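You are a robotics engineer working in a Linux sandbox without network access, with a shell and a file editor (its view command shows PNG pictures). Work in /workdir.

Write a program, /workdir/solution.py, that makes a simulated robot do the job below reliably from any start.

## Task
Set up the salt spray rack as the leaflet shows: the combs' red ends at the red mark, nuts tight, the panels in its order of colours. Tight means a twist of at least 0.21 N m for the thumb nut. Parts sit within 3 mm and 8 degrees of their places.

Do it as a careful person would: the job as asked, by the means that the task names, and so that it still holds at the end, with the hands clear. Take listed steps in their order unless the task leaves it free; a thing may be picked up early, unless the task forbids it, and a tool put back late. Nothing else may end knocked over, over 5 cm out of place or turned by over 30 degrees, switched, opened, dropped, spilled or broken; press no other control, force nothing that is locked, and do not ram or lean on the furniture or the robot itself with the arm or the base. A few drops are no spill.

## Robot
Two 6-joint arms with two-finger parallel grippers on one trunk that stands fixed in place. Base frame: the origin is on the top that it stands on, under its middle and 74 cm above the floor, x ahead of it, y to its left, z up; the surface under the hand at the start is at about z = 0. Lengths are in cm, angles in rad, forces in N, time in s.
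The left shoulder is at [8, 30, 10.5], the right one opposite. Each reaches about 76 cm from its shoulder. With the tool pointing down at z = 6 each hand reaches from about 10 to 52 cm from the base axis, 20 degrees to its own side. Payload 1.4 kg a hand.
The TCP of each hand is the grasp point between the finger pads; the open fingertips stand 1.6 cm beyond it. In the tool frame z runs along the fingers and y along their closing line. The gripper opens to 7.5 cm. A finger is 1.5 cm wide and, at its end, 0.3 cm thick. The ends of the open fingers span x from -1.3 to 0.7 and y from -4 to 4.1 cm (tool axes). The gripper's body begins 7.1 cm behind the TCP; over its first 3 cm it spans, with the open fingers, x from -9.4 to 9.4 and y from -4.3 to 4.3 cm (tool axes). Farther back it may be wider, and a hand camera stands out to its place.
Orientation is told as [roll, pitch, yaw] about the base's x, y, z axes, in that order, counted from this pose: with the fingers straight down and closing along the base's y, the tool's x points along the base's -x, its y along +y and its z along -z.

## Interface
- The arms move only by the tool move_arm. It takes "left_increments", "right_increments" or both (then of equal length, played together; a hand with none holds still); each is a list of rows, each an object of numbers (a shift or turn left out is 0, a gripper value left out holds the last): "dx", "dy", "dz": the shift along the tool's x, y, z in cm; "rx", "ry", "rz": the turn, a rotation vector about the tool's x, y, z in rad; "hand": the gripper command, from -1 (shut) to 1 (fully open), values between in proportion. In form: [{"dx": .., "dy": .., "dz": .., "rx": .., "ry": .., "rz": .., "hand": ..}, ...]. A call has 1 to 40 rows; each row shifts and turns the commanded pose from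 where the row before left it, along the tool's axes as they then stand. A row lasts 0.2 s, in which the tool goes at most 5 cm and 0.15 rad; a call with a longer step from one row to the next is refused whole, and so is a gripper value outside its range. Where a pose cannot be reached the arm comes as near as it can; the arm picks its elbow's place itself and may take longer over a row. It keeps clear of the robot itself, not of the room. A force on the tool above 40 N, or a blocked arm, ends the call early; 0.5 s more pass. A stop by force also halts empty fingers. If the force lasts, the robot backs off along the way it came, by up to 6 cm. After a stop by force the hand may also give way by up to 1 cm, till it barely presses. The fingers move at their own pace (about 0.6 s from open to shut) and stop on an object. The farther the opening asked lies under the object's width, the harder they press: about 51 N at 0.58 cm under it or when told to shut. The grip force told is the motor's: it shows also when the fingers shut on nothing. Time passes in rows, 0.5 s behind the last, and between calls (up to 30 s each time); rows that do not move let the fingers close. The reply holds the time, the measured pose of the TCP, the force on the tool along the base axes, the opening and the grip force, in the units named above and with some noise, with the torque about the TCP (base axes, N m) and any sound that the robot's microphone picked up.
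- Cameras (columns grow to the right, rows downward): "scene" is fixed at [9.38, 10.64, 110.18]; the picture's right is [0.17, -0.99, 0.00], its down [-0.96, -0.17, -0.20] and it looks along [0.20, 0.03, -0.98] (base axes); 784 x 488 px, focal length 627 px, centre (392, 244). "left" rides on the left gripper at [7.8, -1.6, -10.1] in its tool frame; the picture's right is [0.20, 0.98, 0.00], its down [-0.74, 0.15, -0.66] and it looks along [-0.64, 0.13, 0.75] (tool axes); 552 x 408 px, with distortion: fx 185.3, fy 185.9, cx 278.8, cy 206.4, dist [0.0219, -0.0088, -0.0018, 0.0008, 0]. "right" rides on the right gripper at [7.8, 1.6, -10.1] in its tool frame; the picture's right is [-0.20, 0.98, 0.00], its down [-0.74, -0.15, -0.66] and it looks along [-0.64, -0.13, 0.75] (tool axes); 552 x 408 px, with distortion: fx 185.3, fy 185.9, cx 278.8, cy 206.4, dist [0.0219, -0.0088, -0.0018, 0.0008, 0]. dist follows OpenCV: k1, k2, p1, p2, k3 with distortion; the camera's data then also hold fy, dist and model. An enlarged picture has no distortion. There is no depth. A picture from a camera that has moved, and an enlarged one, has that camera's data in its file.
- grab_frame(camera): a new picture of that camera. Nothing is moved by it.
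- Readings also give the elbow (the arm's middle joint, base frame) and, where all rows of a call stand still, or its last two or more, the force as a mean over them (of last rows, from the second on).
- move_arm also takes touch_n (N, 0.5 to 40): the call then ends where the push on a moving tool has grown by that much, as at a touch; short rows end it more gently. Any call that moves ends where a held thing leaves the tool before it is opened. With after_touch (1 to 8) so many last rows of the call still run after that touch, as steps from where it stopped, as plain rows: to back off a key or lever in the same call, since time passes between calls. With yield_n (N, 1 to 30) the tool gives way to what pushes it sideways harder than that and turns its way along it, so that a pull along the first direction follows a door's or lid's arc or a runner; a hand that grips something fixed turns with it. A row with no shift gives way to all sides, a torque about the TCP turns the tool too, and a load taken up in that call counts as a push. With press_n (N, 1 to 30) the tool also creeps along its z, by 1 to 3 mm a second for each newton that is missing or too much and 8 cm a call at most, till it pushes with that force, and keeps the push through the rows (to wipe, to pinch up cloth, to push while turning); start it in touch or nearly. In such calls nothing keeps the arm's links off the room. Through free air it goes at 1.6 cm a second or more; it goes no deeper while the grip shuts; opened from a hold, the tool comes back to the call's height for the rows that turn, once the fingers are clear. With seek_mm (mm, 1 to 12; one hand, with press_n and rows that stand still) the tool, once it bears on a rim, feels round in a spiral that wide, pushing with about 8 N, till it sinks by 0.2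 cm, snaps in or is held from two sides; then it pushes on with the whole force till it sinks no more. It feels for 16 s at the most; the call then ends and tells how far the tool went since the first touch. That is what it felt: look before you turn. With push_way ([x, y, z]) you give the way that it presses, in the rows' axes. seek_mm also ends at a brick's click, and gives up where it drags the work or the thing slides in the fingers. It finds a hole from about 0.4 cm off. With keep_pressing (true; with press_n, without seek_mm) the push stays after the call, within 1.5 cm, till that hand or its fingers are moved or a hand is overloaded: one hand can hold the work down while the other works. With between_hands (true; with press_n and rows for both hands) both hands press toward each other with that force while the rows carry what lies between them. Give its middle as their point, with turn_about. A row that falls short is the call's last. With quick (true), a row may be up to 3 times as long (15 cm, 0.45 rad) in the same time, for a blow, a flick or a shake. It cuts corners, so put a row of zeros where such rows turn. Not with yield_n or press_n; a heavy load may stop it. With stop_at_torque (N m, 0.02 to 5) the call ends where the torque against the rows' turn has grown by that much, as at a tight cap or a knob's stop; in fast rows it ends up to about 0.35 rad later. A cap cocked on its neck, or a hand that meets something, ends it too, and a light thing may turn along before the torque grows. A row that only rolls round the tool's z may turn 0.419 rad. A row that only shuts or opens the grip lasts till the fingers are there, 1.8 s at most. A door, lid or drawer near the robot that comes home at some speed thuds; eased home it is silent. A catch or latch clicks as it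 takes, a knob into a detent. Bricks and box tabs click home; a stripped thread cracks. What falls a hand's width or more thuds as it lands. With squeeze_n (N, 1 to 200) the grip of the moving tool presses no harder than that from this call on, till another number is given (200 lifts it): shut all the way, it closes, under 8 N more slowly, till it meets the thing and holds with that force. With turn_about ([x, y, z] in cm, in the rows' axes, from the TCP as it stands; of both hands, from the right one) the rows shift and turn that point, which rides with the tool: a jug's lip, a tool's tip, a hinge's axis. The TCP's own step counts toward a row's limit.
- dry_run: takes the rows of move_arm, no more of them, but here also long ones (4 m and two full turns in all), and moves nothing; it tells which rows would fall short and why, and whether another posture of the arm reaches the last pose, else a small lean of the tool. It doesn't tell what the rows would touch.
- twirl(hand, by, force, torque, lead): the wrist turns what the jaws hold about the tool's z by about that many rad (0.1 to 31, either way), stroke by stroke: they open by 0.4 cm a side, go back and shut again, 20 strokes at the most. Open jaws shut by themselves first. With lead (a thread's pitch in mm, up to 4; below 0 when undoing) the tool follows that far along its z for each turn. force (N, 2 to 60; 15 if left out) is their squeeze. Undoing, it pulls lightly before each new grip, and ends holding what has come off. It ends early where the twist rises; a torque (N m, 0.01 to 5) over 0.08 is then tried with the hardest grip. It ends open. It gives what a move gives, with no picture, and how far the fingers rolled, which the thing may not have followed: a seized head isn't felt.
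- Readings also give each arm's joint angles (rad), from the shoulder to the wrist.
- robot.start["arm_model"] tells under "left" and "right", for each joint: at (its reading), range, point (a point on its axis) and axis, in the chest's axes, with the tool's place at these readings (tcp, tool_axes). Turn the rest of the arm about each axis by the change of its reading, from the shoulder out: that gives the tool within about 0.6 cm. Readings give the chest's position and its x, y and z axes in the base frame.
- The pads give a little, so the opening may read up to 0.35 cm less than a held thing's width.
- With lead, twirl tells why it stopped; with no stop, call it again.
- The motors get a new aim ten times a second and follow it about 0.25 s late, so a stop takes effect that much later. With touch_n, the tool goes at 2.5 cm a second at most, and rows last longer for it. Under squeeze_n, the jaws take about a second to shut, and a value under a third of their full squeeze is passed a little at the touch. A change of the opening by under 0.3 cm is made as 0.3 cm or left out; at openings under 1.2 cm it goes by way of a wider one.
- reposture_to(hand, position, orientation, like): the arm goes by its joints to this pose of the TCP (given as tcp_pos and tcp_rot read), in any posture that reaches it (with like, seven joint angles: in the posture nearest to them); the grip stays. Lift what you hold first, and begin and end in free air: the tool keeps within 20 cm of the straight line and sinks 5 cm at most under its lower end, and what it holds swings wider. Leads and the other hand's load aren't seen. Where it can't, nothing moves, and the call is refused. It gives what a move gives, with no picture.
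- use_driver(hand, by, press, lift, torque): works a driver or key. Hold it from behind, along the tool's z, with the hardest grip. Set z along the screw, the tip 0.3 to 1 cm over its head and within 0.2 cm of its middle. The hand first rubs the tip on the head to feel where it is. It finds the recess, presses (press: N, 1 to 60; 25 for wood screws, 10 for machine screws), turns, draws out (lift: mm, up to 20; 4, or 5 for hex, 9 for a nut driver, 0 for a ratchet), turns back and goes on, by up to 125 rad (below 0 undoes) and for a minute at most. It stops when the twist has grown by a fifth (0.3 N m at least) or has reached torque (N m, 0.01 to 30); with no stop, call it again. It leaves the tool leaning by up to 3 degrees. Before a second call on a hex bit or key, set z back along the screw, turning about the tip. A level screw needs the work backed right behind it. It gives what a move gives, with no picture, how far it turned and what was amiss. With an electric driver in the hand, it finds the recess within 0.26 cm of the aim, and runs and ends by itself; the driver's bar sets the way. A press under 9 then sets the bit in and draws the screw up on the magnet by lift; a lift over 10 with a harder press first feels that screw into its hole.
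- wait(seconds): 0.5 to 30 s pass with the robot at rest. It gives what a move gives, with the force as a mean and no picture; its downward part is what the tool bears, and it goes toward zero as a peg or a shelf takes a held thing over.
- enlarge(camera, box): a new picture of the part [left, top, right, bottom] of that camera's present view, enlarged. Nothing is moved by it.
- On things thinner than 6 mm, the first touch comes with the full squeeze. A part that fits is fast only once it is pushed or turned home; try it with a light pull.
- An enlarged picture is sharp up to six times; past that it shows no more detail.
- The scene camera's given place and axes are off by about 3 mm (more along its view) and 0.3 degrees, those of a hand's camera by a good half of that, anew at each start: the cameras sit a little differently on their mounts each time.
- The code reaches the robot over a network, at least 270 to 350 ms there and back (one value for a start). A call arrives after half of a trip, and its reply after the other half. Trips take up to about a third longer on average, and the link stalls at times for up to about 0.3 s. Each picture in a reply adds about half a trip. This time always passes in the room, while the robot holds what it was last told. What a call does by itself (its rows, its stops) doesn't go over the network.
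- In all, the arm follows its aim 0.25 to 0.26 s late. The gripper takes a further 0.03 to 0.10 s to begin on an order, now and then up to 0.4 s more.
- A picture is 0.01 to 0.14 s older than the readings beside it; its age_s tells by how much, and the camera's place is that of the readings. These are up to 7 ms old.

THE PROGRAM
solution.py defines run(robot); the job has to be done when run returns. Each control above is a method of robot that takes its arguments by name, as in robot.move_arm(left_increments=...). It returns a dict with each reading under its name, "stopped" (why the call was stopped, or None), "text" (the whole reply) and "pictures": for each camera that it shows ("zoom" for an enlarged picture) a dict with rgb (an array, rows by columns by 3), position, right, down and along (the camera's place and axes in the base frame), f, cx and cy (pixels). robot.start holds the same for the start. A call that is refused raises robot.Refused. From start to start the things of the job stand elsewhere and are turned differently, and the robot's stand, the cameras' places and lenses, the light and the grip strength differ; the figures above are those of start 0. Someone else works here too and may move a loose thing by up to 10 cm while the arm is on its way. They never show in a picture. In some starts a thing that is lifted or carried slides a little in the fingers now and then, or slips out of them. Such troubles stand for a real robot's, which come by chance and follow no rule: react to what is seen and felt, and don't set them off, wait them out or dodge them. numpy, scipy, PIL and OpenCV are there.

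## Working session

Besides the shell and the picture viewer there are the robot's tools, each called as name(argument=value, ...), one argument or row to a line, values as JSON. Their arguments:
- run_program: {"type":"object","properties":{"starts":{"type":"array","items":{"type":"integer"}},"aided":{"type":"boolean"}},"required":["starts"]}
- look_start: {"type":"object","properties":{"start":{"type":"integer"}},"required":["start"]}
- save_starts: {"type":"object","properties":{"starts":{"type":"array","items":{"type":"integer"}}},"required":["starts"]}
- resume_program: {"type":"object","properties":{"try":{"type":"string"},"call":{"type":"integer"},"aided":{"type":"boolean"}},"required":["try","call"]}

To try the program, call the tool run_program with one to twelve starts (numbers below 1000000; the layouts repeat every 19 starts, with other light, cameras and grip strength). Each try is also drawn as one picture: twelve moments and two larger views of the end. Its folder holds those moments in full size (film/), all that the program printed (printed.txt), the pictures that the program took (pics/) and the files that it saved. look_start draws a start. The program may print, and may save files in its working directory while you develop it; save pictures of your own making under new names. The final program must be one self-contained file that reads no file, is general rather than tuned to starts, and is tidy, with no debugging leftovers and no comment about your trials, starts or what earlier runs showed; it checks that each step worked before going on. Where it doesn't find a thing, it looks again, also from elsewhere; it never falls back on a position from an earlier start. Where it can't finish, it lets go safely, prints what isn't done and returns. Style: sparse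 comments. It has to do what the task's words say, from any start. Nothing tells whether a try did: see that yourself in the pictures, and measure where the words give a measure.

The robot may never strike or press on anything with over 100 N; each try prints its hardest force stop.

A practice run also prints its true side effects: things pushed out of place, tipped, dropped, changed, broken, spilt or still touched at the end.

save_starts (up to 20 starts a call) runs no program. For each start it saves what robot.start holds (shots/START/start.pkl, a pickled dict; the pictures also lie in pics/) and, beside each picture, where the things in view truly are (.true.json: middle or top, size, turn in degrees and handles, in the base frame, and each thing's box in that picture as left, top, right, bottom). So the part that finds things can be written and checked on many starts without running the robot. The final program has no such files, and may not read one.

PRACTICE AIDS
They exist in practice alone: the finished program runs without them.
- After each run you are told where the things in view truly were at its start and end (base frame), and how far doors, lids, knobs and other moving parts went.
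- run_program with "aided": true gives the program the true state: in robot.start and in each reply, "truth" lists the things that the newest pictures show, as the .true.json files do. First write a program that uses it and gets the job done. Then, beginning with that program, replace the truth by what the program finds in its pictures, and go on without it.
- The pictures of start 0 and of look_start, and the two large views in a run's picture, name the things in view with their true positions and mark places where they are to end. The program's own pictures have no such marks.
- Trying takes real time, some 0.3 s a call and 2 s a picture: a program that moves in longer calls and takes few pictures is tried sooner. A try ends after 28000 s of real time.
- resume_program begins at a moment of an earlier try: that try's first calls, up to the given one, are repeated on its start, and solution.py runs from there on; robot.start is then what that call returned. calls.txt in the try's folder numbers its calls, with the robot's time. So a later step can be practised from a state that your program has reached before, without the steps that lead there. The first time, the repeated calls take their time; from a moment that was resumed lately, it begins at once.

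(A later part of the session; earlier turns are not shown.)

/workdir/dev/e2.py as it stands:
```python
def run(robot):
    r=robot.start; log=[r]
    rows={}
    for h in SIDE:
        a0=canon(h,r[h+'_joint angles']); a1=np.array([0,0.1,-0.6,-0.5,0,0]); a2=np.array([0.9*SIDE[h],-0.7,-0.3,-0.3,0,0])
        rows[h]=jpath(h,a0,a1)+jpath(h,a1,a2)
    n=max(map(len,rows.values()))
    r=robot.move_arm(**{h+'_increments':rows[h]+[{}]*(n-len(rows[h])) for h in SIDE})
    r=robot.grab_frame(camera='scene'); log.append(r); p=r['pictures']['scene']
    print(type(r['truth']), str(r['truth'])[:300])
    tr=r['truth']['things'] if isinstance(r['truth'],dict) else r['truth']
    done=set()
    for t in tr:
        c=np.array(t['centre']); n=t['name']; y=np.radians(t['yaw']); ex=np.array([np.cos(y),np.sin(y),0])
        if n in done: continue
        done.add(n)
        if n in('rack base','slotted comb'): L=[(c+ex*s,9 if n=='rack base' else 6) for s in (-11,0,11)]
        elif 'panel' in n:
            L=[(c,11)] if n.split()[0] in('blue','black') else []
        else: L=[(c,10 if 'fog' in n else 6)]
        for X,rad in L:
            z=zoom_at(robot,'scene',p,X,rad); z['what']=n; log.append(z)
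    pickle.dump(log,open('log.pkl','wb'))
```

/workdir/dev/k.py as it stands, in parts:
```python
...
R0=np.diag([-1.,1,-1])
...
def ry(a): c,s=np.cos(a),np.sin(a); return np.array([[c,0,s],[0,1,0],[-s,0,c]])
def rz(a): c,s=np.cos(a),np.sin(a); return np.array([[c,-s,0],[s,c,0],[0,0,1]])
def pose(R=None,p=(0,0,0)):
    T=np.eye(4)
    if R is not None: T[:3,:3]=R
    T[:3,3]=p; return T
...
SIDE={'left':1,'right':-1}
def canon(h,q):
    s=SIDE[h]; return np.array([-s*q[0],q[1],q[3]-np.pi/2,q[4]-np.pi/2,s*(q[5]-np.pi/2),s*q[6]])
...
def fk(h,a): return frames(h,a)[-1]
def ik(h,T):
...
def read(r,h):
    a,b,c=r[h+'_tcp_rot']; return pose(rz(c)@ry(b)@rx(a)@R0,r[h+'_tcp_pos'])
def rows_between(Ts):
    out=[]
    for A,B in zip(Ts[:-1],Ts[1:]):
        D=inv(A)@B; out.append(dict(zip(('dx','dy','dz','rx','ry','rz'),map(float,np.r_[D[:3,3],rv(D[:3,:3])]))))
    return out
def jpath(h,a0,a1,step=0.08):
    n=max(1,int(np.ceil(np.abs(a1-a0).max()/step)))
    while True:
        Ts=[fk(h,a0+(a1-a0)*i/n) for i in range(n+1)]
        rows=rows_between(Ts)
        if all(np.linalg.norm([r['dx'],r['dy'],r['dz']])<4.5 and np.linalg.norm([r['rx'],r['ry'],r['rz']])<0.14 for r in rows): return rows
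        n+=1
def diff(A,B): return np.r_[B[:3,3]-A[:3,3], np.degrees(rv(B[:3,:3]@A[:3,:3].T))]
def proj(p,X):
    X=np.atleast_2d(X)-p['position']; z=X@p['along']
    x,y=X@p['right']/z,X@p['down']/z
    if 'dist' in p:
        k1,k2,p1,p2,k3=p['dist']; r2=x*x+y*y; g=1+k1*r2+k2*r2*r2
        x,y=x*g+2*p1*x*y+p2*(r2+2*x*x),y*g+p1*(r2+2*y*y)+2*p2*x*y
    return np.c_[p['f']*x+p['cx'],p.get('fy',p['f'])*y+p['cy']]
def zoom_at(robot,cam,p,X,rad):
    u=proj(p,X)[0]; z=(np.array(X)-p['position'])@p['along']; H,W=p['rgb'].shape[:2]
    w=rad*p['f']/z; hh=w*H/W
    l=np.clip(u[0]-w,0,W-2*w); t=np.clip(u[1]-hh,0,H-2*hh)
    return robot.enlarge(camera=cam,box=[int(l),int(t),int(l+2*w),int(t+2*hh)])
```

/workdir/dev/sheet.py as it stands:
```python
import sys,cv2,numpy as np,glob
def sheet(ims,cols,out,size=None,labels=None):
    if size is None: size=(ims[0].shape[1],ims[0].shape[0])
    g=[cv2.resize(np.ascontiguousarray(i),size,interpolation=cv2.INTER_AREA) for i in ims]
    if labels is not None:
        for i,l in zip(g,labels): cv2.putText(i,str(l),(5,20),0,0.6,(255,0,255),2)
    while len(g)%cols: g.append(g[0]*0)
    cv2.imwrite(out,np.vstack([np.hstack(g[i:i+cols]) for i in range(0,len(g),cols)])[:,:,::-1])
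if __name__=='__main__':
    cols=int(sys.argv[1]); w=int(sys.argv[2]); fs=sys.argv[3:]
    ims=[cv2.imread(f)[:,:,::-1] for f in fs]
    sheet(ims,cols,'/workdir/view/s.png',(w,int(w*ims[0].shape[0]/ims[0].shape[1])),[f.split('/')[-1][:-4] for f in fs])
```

View /workdir/view/s.png

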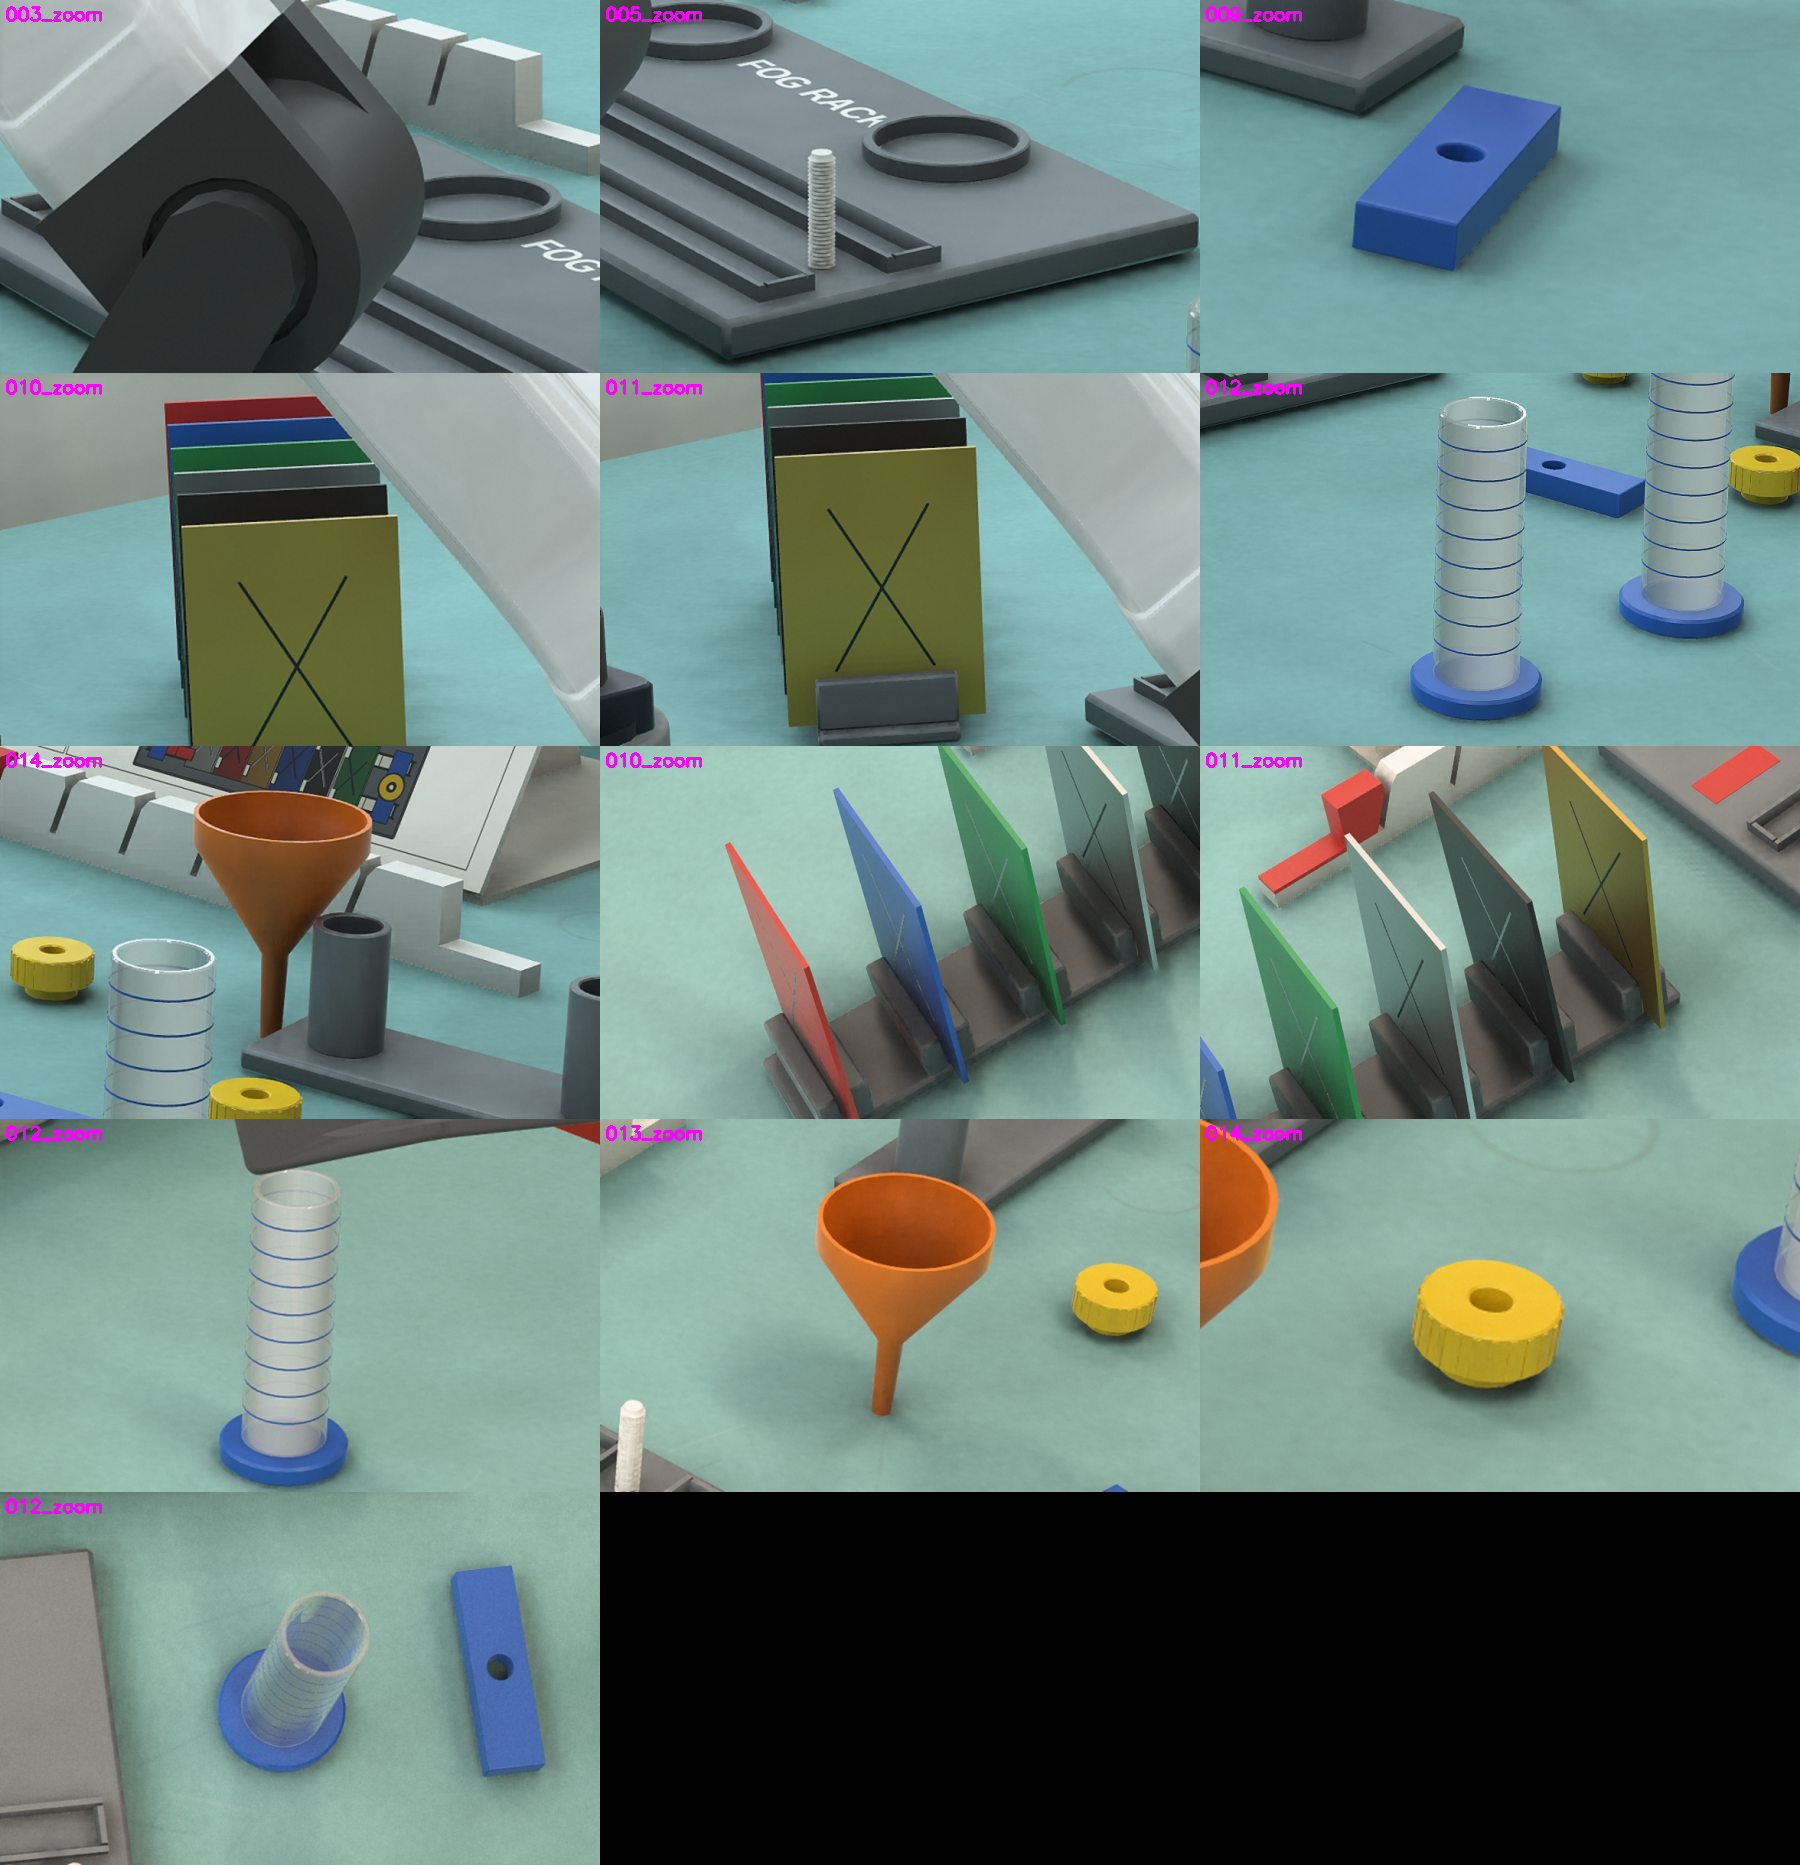

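```bash
cd /workdir/dev && cat > ortho.py <<'EOF'
from k import *
def ortho(pics,O,U,V,ur,vr,res=60,grid=1.0):
    us=np.arange(ur[0],ur[1],1/res); vs=np.arange(vr[1],vr[0],-1/res)
    uu,vv=np.meshgrid(us,vs); X=np.array(O)+uu[...,None]*np.array(U)+vv[...,None]*np.array(V)
    out=np.zeros(uu.shape+(3,),np.uint8)
    for p in pics:
        q=proj(p,X.reshape(-1,3)).reshape(uu.shape+(2,)).astype(np.float32)-0.5
        im=cv2.remap(p['rgb'],q[...,0],q[...,1],cv2.INTER_LINEAR)
        H,W=p['rgb'].shape[:2]; m=(q[...,0]>1)&(q[...,0]<W-2)&(q[...,1]>1)&(q[...,1]<H-2)
        out[m]=im[m]
    for u in np.arange(np.ceil(ur[0]),ur[1],grid):
        x=int(round((u-ur[0])*res)); out[::6,min(x,out.shape[1]-1)]=(255,0,255); cv2.putText(out,f'{u:g}',(x+2,12),0,0.4,(255,255,0),1)
    for v in np.arange(np.ceil(vr[0]),vr[1],grid):
        y=int(round((vr[1]-v)*res)); out[min(y,out.shape[0]-1),::6]=(255,0,255); cv2.putText(out,f'{v:g}',(2,y-2),0,0.4,(255,255,0),1)
    return out
def load(run):
    log=pickle.load(open(f'/workdir/runs/{run}/log.pkl','rb'))
    tr={}
    for t in log[1]['truth']: tr.setdefault(t['name'],t)
    Z={}
    for z in log[2:]: Z.setdefault(z['what'],[]).append(z['pictures']['zoom'])
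    return tr,Z
def axes(t):
    y=np.radians(t['yaw']); return np.array([*t['centre'][:2],0.]),np.array([np.cos(y),np.sin(y),0]),np.array([-np.sin(y),np.cos(y),0])
def vst(ims):
    W=max(i.shape[1] for i in ims); return np.vstack([np.pad(i,((0,4),(0,W-i.shape[1]),(0,0))) for i in ims])
def hst(ims):
    H=max(i.shape[0] for i in ims); return np.hstack([np.pad(i,((0,H-i.shape[0]),(0,4),(0,0))) for i in ims])
def save(im,n='s'): cv2.imwrite(f'/workdir/view/{n}.png',im[:,:,::-1])
EOF
python3 -c "
from ortho import *
tr,Z=load('005_start5'); ez=np.array([0,0,1.])
O,ex,ey=axes(tr['slotted comb'])
a=ortho(Z['slotted comb'],O-0.6*ey,ex,ez,(-15.7,0.5),(-0.7,4),100)
b=ortho(Z['slotted comb'],O-0.6*ey,ex,ez,(-0.5,15.7),(-0.7,4),100)
tr,Z=load('005_start4')
O,ex,ey=axes(tr['rack base'])
c=ortho(Z['rack base'],O+1.2*ez,ex,ey,(-17,17),(-9.3,9.3),47)
save(vst([a,b,c]))
"
```

```text
(no output)
```

View /workdir/view/s.png

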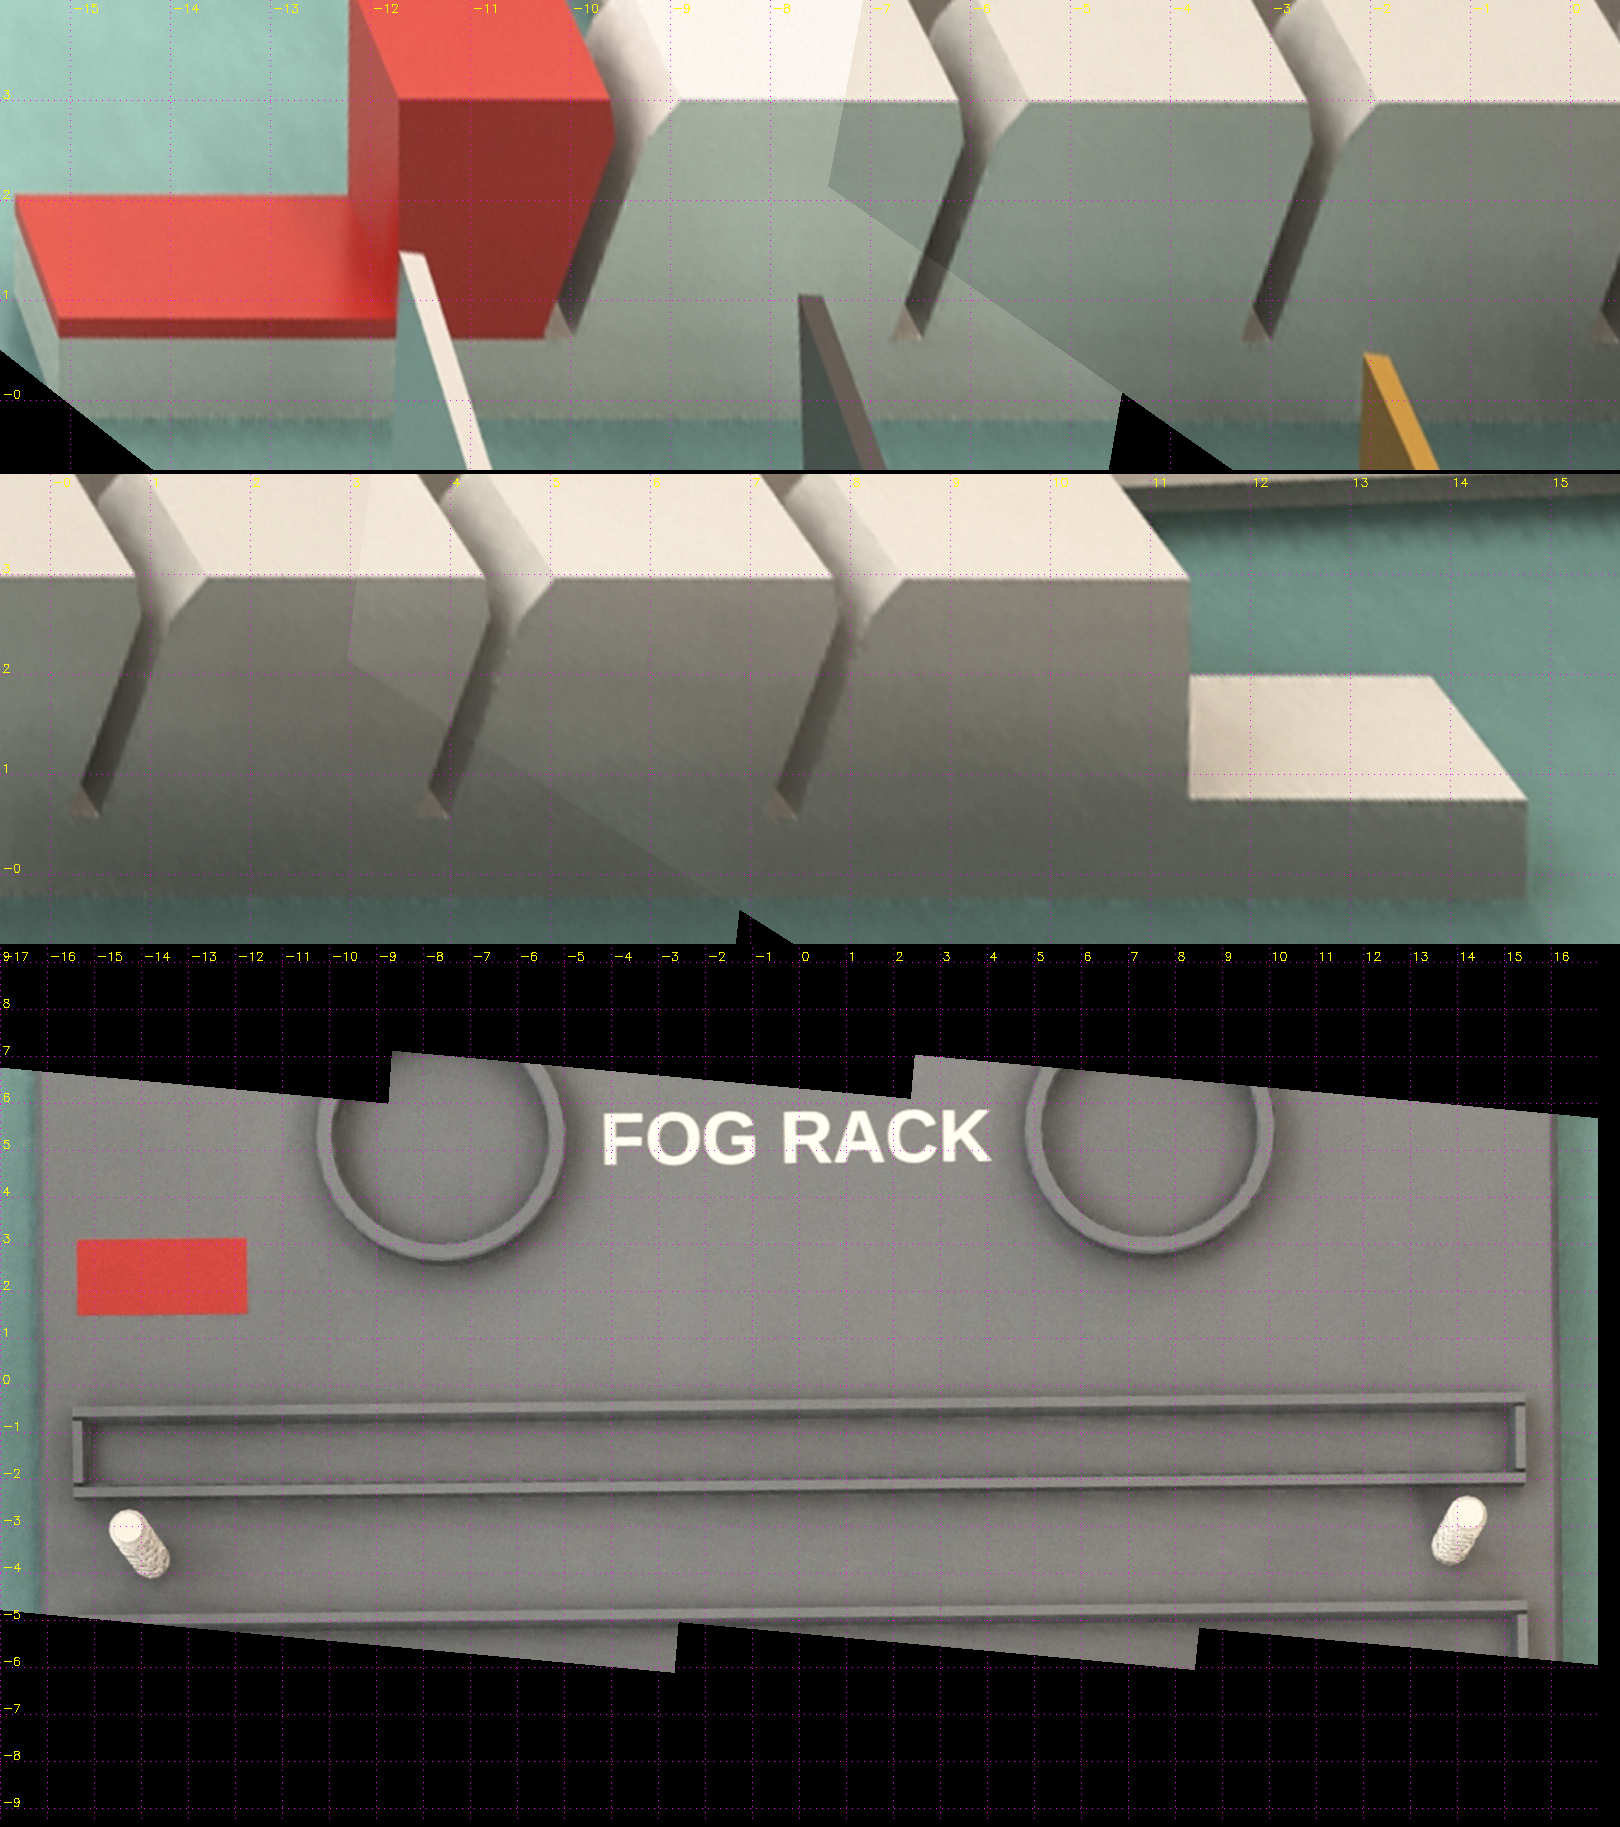

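```bash
cd /workdir/dev && cat > e3.py <<'EOF'
def strip(r):
    return {k:v for k,v in r.items() if k!='text'}
def run(robot):
    r=robot.start; rng=np.random.default_rng(1)
    B=[t for t in r['truth'] if t['name']=='rack base'][0]; c=np.array(B['centre'])
    log=[strip(r)]
    rows={};cmd={}
    for h in SIDE:
        a0=canon(h,r[h+'_joint angles']); a1=np.array([0,0.1,-0.6,-0.5,0,0]); a2=np.array([0.9*SIDE[h],-0.7,-0.3,-0.3,0,0])
        rows[h]=jpath(h,a0,a1)+jpath(h,a1,a2); cmd[h]=a2
    n=max(map(len,rows.values()))
    r=robot.move_arm(**{h+'_increments':rows[h]+[{}]*(n-len(rows[h])) for h in SIDE})
    r=robot.grab_frame(camera='scene'); log.append(strip(r))
    p=r['pictures']['scene']
    z=zoom_at(robot,'scene',p,c,22); z['what']='scene'; log.append(strip(z))
    def play(h,rows):
        for i in range(0,len(rows),40):
            r=robot.move_arm(**{h+'_increments':rows[i:i+40]})
            if r['stopped']: print('STOP',r['stopped'])
        return r
    for h in SIDE:
        if np.hypot(c[0]-6,c[1]-30*SIDE[h])>52: continue
        park=cmd[h].copy()
        a=np.array([0.6*SIDE[h],-0.2,-0.3,-0.3,0,0]); T=fk(h,a)
        e=Ro.from_matrix(T[:3,:3]@R0).as_euler('xyz')
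        r=robot.reposture_to(hand=h,position=list(map(float,T[:3,3])),orientation=list(map(float,e))); cmd[h]=a
        print('repos',np.degrees(canon(h,r[h+'_joint angles'])-a),r['text'][-300:])
        n=0
        while n<36:
            X=c+[rng.uniform(-14,8),rng.uniform(-22,22),0]; X[2]=rng.uniform(8,24)
            az=np.arctan2(X[1]-30*SIDE[h],X[0]-6)
            R=rz(az+rng.uniform(-.6,.6))@ry(-rng.uniform(0,0.7))@rz(rng.uniform(-1.7,1.7))@R0
            T=pose(R,X); a=ik(h,T)
            if a is None or X[0]>38: continue
            if X[2]<14 and (abs(X[0]-c[0])>6 or abs(X[1]-c[1])>10): continue
            cam=T[:3,:3]@[7.8,0,-10.1]+X; look=T[:3,:3]@[-.64,0,.75]; d=c-cam; d/=np.linalg.norm(d)
            dn=T[:3,:3]@[-.75,0,-.64]
            if d@look<0.8 or d@dn>0.0 or cam[2]<16: continue
            path=[fk(h,cmd[h]+(a-cmd[h])*s) for s in np.linspace(0,1,20)]
            if any(P[0,3]>41 or P[2,3]<(14 if abs(P[0,3]-c[0])>7 or abs(P[1,3]-c[1])>12 else 7.9) for P in path): continue
            r=play(h,jpath(h,cmd[h],a)+[{}]*2); rec={'h':h,'cmd':a,'prev':cmd[h],'r1':strip(r)}; cmd[h]=a; n+=1
            if n%2:
                amp=np.radians([1.5,1.5,1.5,1.5,2,2]); As=[a]
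                for k,s in enumerate(np.linspace(1,0.1,10)): As+= [a+amp*s*(-1)**k]*2
                As+=[a,a]
                r=play(h,rows_between([fk(h,x) for x in As])); rec['dither']=True
            rec['pic']=strip(robot.grab_frame(camera=h))
            if n%6==0: rec['zoom']=strip(robot.enlarge(camera=h,box=[100,0,452,260]))
            log.append(rec)
        up=np.array([cmd[h][0],-0.3,-0.3,-0.4,0,0])
        play(h,jpath(h,cmd[h],up)+jpath(h,up,park))
    pickle.dump(log,open('log.pkl','wb'))
EOF
cat k.py e3.py > ../solution.py
```

```text
(no output)
```

run_program(
  starts=[10,3],
  aided=true,
)

```text
start 10: the program crashed; ended at 13 s after 6 calls; force stops 0; side effects: none; picture: runs/006_start10/film.png
truly, at the start (base frame, cm): rack base middle [30.9, -10.6, 2.5], turned -91.0 degrees; slotted comb middle [47.4, -1.1, 1.6], turned -91.0 degrees; clamp bar middle [24.1, -50.0, 0.5], turned -3.0 degrees; slotted comb middle [43.4, -21.7, 1.6], turned -87.0 degrees; clamp bar middle [45.1, -48.6, 0.5], turned 67.0 degrees; silver test panel middle [26.1, 19.5, 5.6], turned -73.0 degrees; red test panel middle [22.5, 31.0, 5.6], turned -73.0 degrees; gold test panel middle [28.5, 11.9, 5.6], turned -73.0 degrees; blue test panel middle [23.7, 27.2, 5.6], turned -73.0 degrees; black test panel middle [27.2, 16.0, 5.6], turned -73.0 degrees; green test panel middle [24.9, 23.3, 5.6], turned -73.0 degrees; fog cylinder middle [14.8, 2.9, 5.0], turned 15.0 degrees; fog funnel middle [22.7, -34.9, 3.9], turned -150.0 degrees; fog cylinder middle [14.2, -59.6, 5.0], turned 164.0 degrees; fog funnel middle [35.5, -58.2, 3.9], turned 49.0 degrees; thumb nut middle [17.2, -44.9, 0.8], turned -37.0 degrees
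truly, at the end (base frame, cm): rack base middle [30.9, -10.6, 2.5], turned -91.0 degrees; slotted comb middle [47.4, -1.1, 1.6], turned -91.0 degrees; clamp bar middle [24.1, -50.0, 0.5], turned -3.0 degrees; slotted comb middle [43.4, -21.7, 1.6], turned -87.0 degrees; clamp bar middle [45.1, -48.6, 0.5], turned 67.0 degrees; silver test panel middle [26.1, 19.5, 5.6], turned -73.0 degrees; gold test panel middle [28.5, 11.9, 5.6], turned -73.0 degrees; blue test panel middle [23.7, 27.2, 5.6], turned -73.0 degrees; black test panel middle [27.2, 16.0, 5.6], turned -73.0 degrees; green test panel middle [24.9, 23.3, 5.6], turned -73.0 degrees; fog cylinder middle [14.8, 2.9, 5.0], turned 15.0 degrees; fog cylinder middle [14.2, -59.6, 5.0], turned 164.0 degrees; fog funnel middle [35.5, -58.2, 3.9], turned 49.0 degrees; thumb nut middle [17.2, -44.9, 0.8], turned -37.0 degrees; thumb nut middle [13.5, -52.9, 0.8], turned 121.0 degrees; panel block middle [25.5, 21.6, 1.2], turned -73.0 degrees
repos [-0.401  0.745  1.673 -1.306  1.501  0.917] .3, 0.5, 3.6]
right_ft_torque: [-0.09, -0.09, 0.07]
right_width: 7.51
right_grip_force: 0.0
right_joint angles: [-0.857, -0.695, 0.0, 1.257, 1.26, 1.607, 0.009]
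right_elbow: [-3.8, -18.71, 30.8]
chest position: [-0.0, 0.01, 10.5]
chest axes: [[1.0, -0.0001, 0.0], [0.0001, 1.0, 0.0], [0.0, 0.0, 1.0]]
Traceback (most recent call last):
  File "solution.py", line 107, in run
    r=play(h,rows_between([fk(h,x) for x in As])); rec['dither']=True
  File "solution.py", line 79, in play
    r=robot.move_arm(**{h+'_increments':rows[i:i+40]})
Refused: row 3 steps farther than a row can; nothing moved

start 3: the program crashed; ended at 14 s after 6 calls; force stops 0; side effects: none; picture: runs/006_start3/film.png
truly, at the start (base frame, cm): rack base middle [25.4, 9.4, 2.5], turned -96.0 degrees; slotted comb middle [41.9, 30.3, 1.6], turned -95.0 degrees; clamp bar middle [20.9, -12.8, 0.5], turned -50.0 degrees; slotted comb middle [47.2, -6.1, 1.6], turned -93.0 degrees; clamp bar middle [7.8, -17.2, 0.5], turned -115.0 degrees; silver test panel middle [21.1, 42.8, 5.6], turned -107.0 degrees; red test panel middle [24.6, 54.3, 5.6], turned -107.0 degrees; gold test panel middle [18.7, 35.2, 5.6], turned -107.0 degrees; blue test panel middle [23.4, 50.5, 5.6], turned -107.0 degrees; black test panel middle [20.0, 39.3, 5.6], turned -107.0 degrees; green test panel middle [22.2, 46.7, 5.6], turned -107.0 degrees; fog cylinder middle [55.1, -20.7, 5.0], turned 89.0 degrees; fog funnel middle [22.7, -39.8, 3.9], turned 139.0 degrees; fog cylinder middle [36.3, -21.1, 5.0], turned -58.0 degrees; fog funnel middle [42.2, -39.1, 3.9], turned -168.0 degrees; thumb nut middle [15.8, -24.7, 0.8], turned 171.0 degrees
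truly, at the end (base frame, cm): rack base middle [25.4, 9.4, 2.5], turned -96.0 degrees; slotted comb middle [41.9, 30.3, 1.6], turned -95.0 degrees; clamp bar middle [20.9, -12.8, 0.5], turned -50.0 degrees; slotted comb middle [47.2, -6.1, 1.6], turned -93.0 degrees; clamp bar middle [7.8, -17.2, 0.5], turned -115.0 degrees; silver test panel middle [21.1, 42.8, 5.6], turned -107.0 degrees; red test panel middle [24.6, 54.3, 5.6], turned -107.0 degrees; gold test panel middle [18.7, 35.2, 5.6], turned -107.0 degrees; blue test panel middle [23.4, 50.5, 5.6], turned -107.0 degrees; black test panel middle [20.0, 39.3, 5.6], turned -107.0 degrees; green test panel middle [22.2, 46.7, 5.6], turned -107.0 degrees; fog cylinder middle [55.1, -20.7, 5.0], turned 89.0 degrees; fog funnel middle [22.7, -39.8, 3.9], turned 139.0 degrees; fog funnel middle [42.2, -39.1, 3.9], turned -168.0 degrees; thumb nut middle [15.8, -24.7, 0.8], turned 171.0 degrees; thumb nut middle [23.7, -23.8, 0.8], turned -118.0 degrees
repos [-0.573  1.031  0.986 -1.306  2.074  1.203] , 0.9, 3.3]
right_ft_torque: [-0.16, -0.01, -0.1]
right_width: 7.49
right_grip_force: 0.1
right_joint angles: [-1.018, -0.695, 0.0, 1.26, 1.251, 1.468, -0.037]
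right_elbow: [-1.8, -17.29, 30.81]
chest position: [0.01, 0.01, 10.5]
chest axes: [[1.0, -0.0001, 0.0], [0.0001, 1.0, 0.0], [0.0, 0.0, 1.0]]
Traceback (most recent call last):
  File "solution.py", line 107, in run
    r=play(h,rows_between([fk(h,x) for x in As])); rec['dither']=True
  File "solution.py", line 79, in play
    r=robot.move_arm(**{h+'_increments':rows[i:i+40]})
Refused: row 3 steps farther than a row can; nothing moved
```

```bash
cd /workdir; ls runs
```

```text
002_start1
003_start2
004_start17
005_start4
005_start5
005_start8
006_start10
006_start3
```

```bash
cd /workdir/dev && sed -i 's/amp=np.radians(\[1.5,1.5,1.5,1.5,2,2\])/amp=np.radians([1.3,1.3,-1.6,1.8,2.2,-1.8])/' e3.py && sed -i "s/,r\['text'\]\[-300:\])/)/" e3.py && cat k.py e3.py > ../solution.py
```

```text
(no output)
```

run_program(
  starts=[10,3],
  aided=true,
)

```text
start 10: the program ran to its end; ended at 536 s after 200 calls; force stops 0; side effects: none; picture: runs/007_start10/film.png
truly, at the start (base frame, cm): rack base middle [30.9, -10.6, 2.5], turned -91.0 degrees; slotted comb middle [47.4, -1.1, 1.6], turned -91.0 degrees; clamp bar middle [24.1, -50.0, 0.5], turned -3.0 degrees; slotted comb middle [43.4, -21.7, 1.6], turned -87.0 degrees; clamp bar middle [45.1, -48.6, 0.5], turned 67.0 degrees; silver test panel middle [26.1, 19.5, 5.6], turned -73.0 degrees; red test panel middle [22.5, 31.0, 5.6], turned -73.0 degrees; gold test panel middle [28.5, 11.9, 5.6], turned -73.0 degrees; blue test panel middle [23.7, 27.2, 5.6], turned -73.0 degrees; black test panel middle [27.2, 16.0, 5.6], turned -73.0 degrees; green test panel middle [24.9, 23.3, 5.6], turned -73.0 degrees; fog cylinder middle [14.8, 2.9, 5.0], turned 15.0 degrees; fog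 funnel middle [22.7, -34.9, 3.9], turned -150.0 degrees; fog cylinder middle [14.2, -59.6, 5.0], turned 164.0 degrees; fog funnel middle [35.5, -58.2, 3.9], turned 49.0 degrees; thumb nut middle [17.2, -44.9, 0.8], turned -37.0 degrees
truly, at the end (base frame, cm): rack base middle [30.9, -10.6, 2.5], turned -91.0 degrees; slotted comb middle [47.4, -1.1, 1.6], turned -91.0 degrees; clamp bar middle [24.1, -50.0, 0.5], turned -3.0 degrees; slotted comb middle [43.4, -21.7, 1.6], turned -87.0 degrees; clamp bar middle [45.1, -48.6, 0.5], turned 67.0 degrees; silver test panel middle [26.1, 19.5, 5.6], turned -73.0 degrees; red test panel middle [22.5, 31.0, 5.6], turned -73.0 degrees; gold test panel middle [28.5, 11.9, 5.6], turned -73.0 degrees; blue test panel middle [23.7, 27.2, 5.6], turned -73.0 degrees; black test panel middle [27.2, 16.0, 5.6], turned -73.0 degrees; green test panel middle [24.9, 23.3, 5.6], turned -73.0 degrees; fog cylinder middle [14.8, 2.9, 5.0], turned 15.0 degrees; fog funnel middle [22.7, -34.9, 3.9], turned -150.0 degrees; fog cylinder middle [14.2, -59.6, 5.0], turned 164.0 degrees; fog funnel middle [35.5, -58.2, 3.9], turned 49.0 degrees; thumb nut middle [17.2, -44.9, 0.8], turned -37.0 degrees
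repos [-0.401  0.859  1.673 -1.192  1.616  1.089]
repos [-0.802  0.974  0.413 -0.504  0.79  -0.   ]

start 3: the program ran to its end; ended at 591 s after 201 calls; force stops 0; side effects: none; picture: runs/007_start3/film.png
truly, at the start (base frame, cm): rack base middle [25.4, 9.4, 2.5], turned -96.0 degrees; slotted comb middle [41.9, 30.3, 1.6], turned -95.0 degrees; clamp bar middle [20.9, -12.8, 0.5], turned -50.0 degrees; slotted comb middle [47.2, -6.1, 1.6], turned -93.0 degrees; clamp bar middle [7.8, -17.2, 0.5], turned -115.0 degrees; silver test panel middle [21.1, 42.8, 5.6], turned -107.0 degrees; red test panel middle [24.6, 54.3, 5.6], turned -107.0 degrees; gold test panel middle [18.7, 35.2, 5.6], turned -107.0 degrees; blue test panel middle [23.4, 50.5, 5.6], turned -107.0 degrees; black test panel middle [20.0, 39.3, 5.6], turned -107.0 degrees; green test panel middle [22.2, 46.7, 5.6], turned -107.0 degrees; fog cylinder middle [55.1, -20.7, 5.0], turned 89.0 degrees; fog funnel middle [22.7, -39.8, 3.9], turned 139.0 degrees; fog cylinder middle [36.3, -21.1, 5.0], turned -58.0 degrees; fog funnel middle [42.2, -39.1, 3.9], turned -168.0 degrees; thumb nut middle [15.8, -24.7, 0.8], turned 171.0 degrees
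truly, at the end (base frame, cm): rack base middle [25.4, 9.4, 2.5], turned -96.0 degrees; slotted comb middle [41.9, 30.3, 1.6], turned -95.0 degrees; clamp bar middle [20.9, -12.8, 0.5], turned -50.0 degrees; slotted comb middle [47.2, -6.1, 1.6], turned -93.0 degrees; clamp bar middle [7.8, -17.2, 0.5], turned -115.0 degrees; silver test panel middle [21.1, 42.8, 5.6], turned -107.0 degrees; red test panel middle [24.6, 54.3, 5.6], turned -107.0 degrees; gold test panel middle [18.7, 35.2, 5.6], turned -107.0 degrees; blue test panel middle [23.4, 50.5, 5.6], turned -107.0 degrees; black test panel middle [20.0, 39.3, 5.6], turned -107.0 degrees; green test panel middle [22.2, 46.7, 5.6], turned -107.0 degrees; fog cylinder middle [55.1, -20.7, 5.0], turned 89.0 degrees; fog funnel middle [22.7, -39.8, 3.9], turned 139.0 degrees; fog cylinder middle [36.3, -21.1, 5.0], turned -58.0 degrees; fog funnel middle [42.2, -39.1, 3.9], turned -168.0 degrees; thumb nut middle [15.8, -24.7, 0.8], turned 171.0 degrees
repos [-0.458  0.974  1.1   -1.306  1.673  1.089]
repos [-0.63   1.146  0.069 -0.619  2.108  0.974]
```

```bash
cd /workdir; ls runs | tail -2
```

```text
007_start10
007_start3
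```

```bash
cd /workdir/dev && cat > a3.py <<'EOF'
from k import *
from sheet import sheet
for run in ('007_start10','007_start3'):
    log=pickle.load(open(f'../runs/{run}/log.pkl','rb'))
    for h in SIDE:
        L=[r for r in log[3:] if r['h']==h]
        e1=np.degrees([canon(h,r['r1'][h+'_joint angles'])-r['cmd'] for r in L]); s=np.sign([r['cmd']-r['prev'] for r in L])
        e2=np.degrees([canon(h,r['pic'][h+'_joint angles'])-r['cmd'] for r in L]); d=np.array(['dither' in r for r in L])
        print(run,h,'lag',np.mean(e1*s,0),'mean',e1.mean(0),'\n  dither mean',e2[d].mean(0),'sd',e2[d].std(0),'\n  fk-read',np.array([diff(read(r['pic'],h),fk(h,canon(h,r['pic'][h+'_joint angles']))) for r in L]).std(0))
        if run.endswith('10') and h=='right':
            for r,e in zip(L,e2):
                if 'dither' in r: print(np.round(r['cmd'],2),np.round(e,2),r['pic'][h+'_force'])
L=log[3:]
ims=[r['pic']['pictures'][r['h']]['rgb'] for r in L[::9]]+[r['zoom']['pictures']['zoom']['rgb'] for r in L[5:6]]
print([i.shape for i in ims])
sheet(ims,3,'../view/s.png')
EOF
python3 a3.py
```

```text
Traceback (most recent call last):
  File "/workdir/dev/a3.py", line 8, in <module>
    e2=np.degrees([canon(h,r['pic'][h+'_joint angles'])-r['cmd'] for r in L]); d=np.array(['dither' in r for r in L])
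                           ~~~~~~~~^^^^^^^^^^^^^^^^^^^
KeyError: 'left_joint angles'
```

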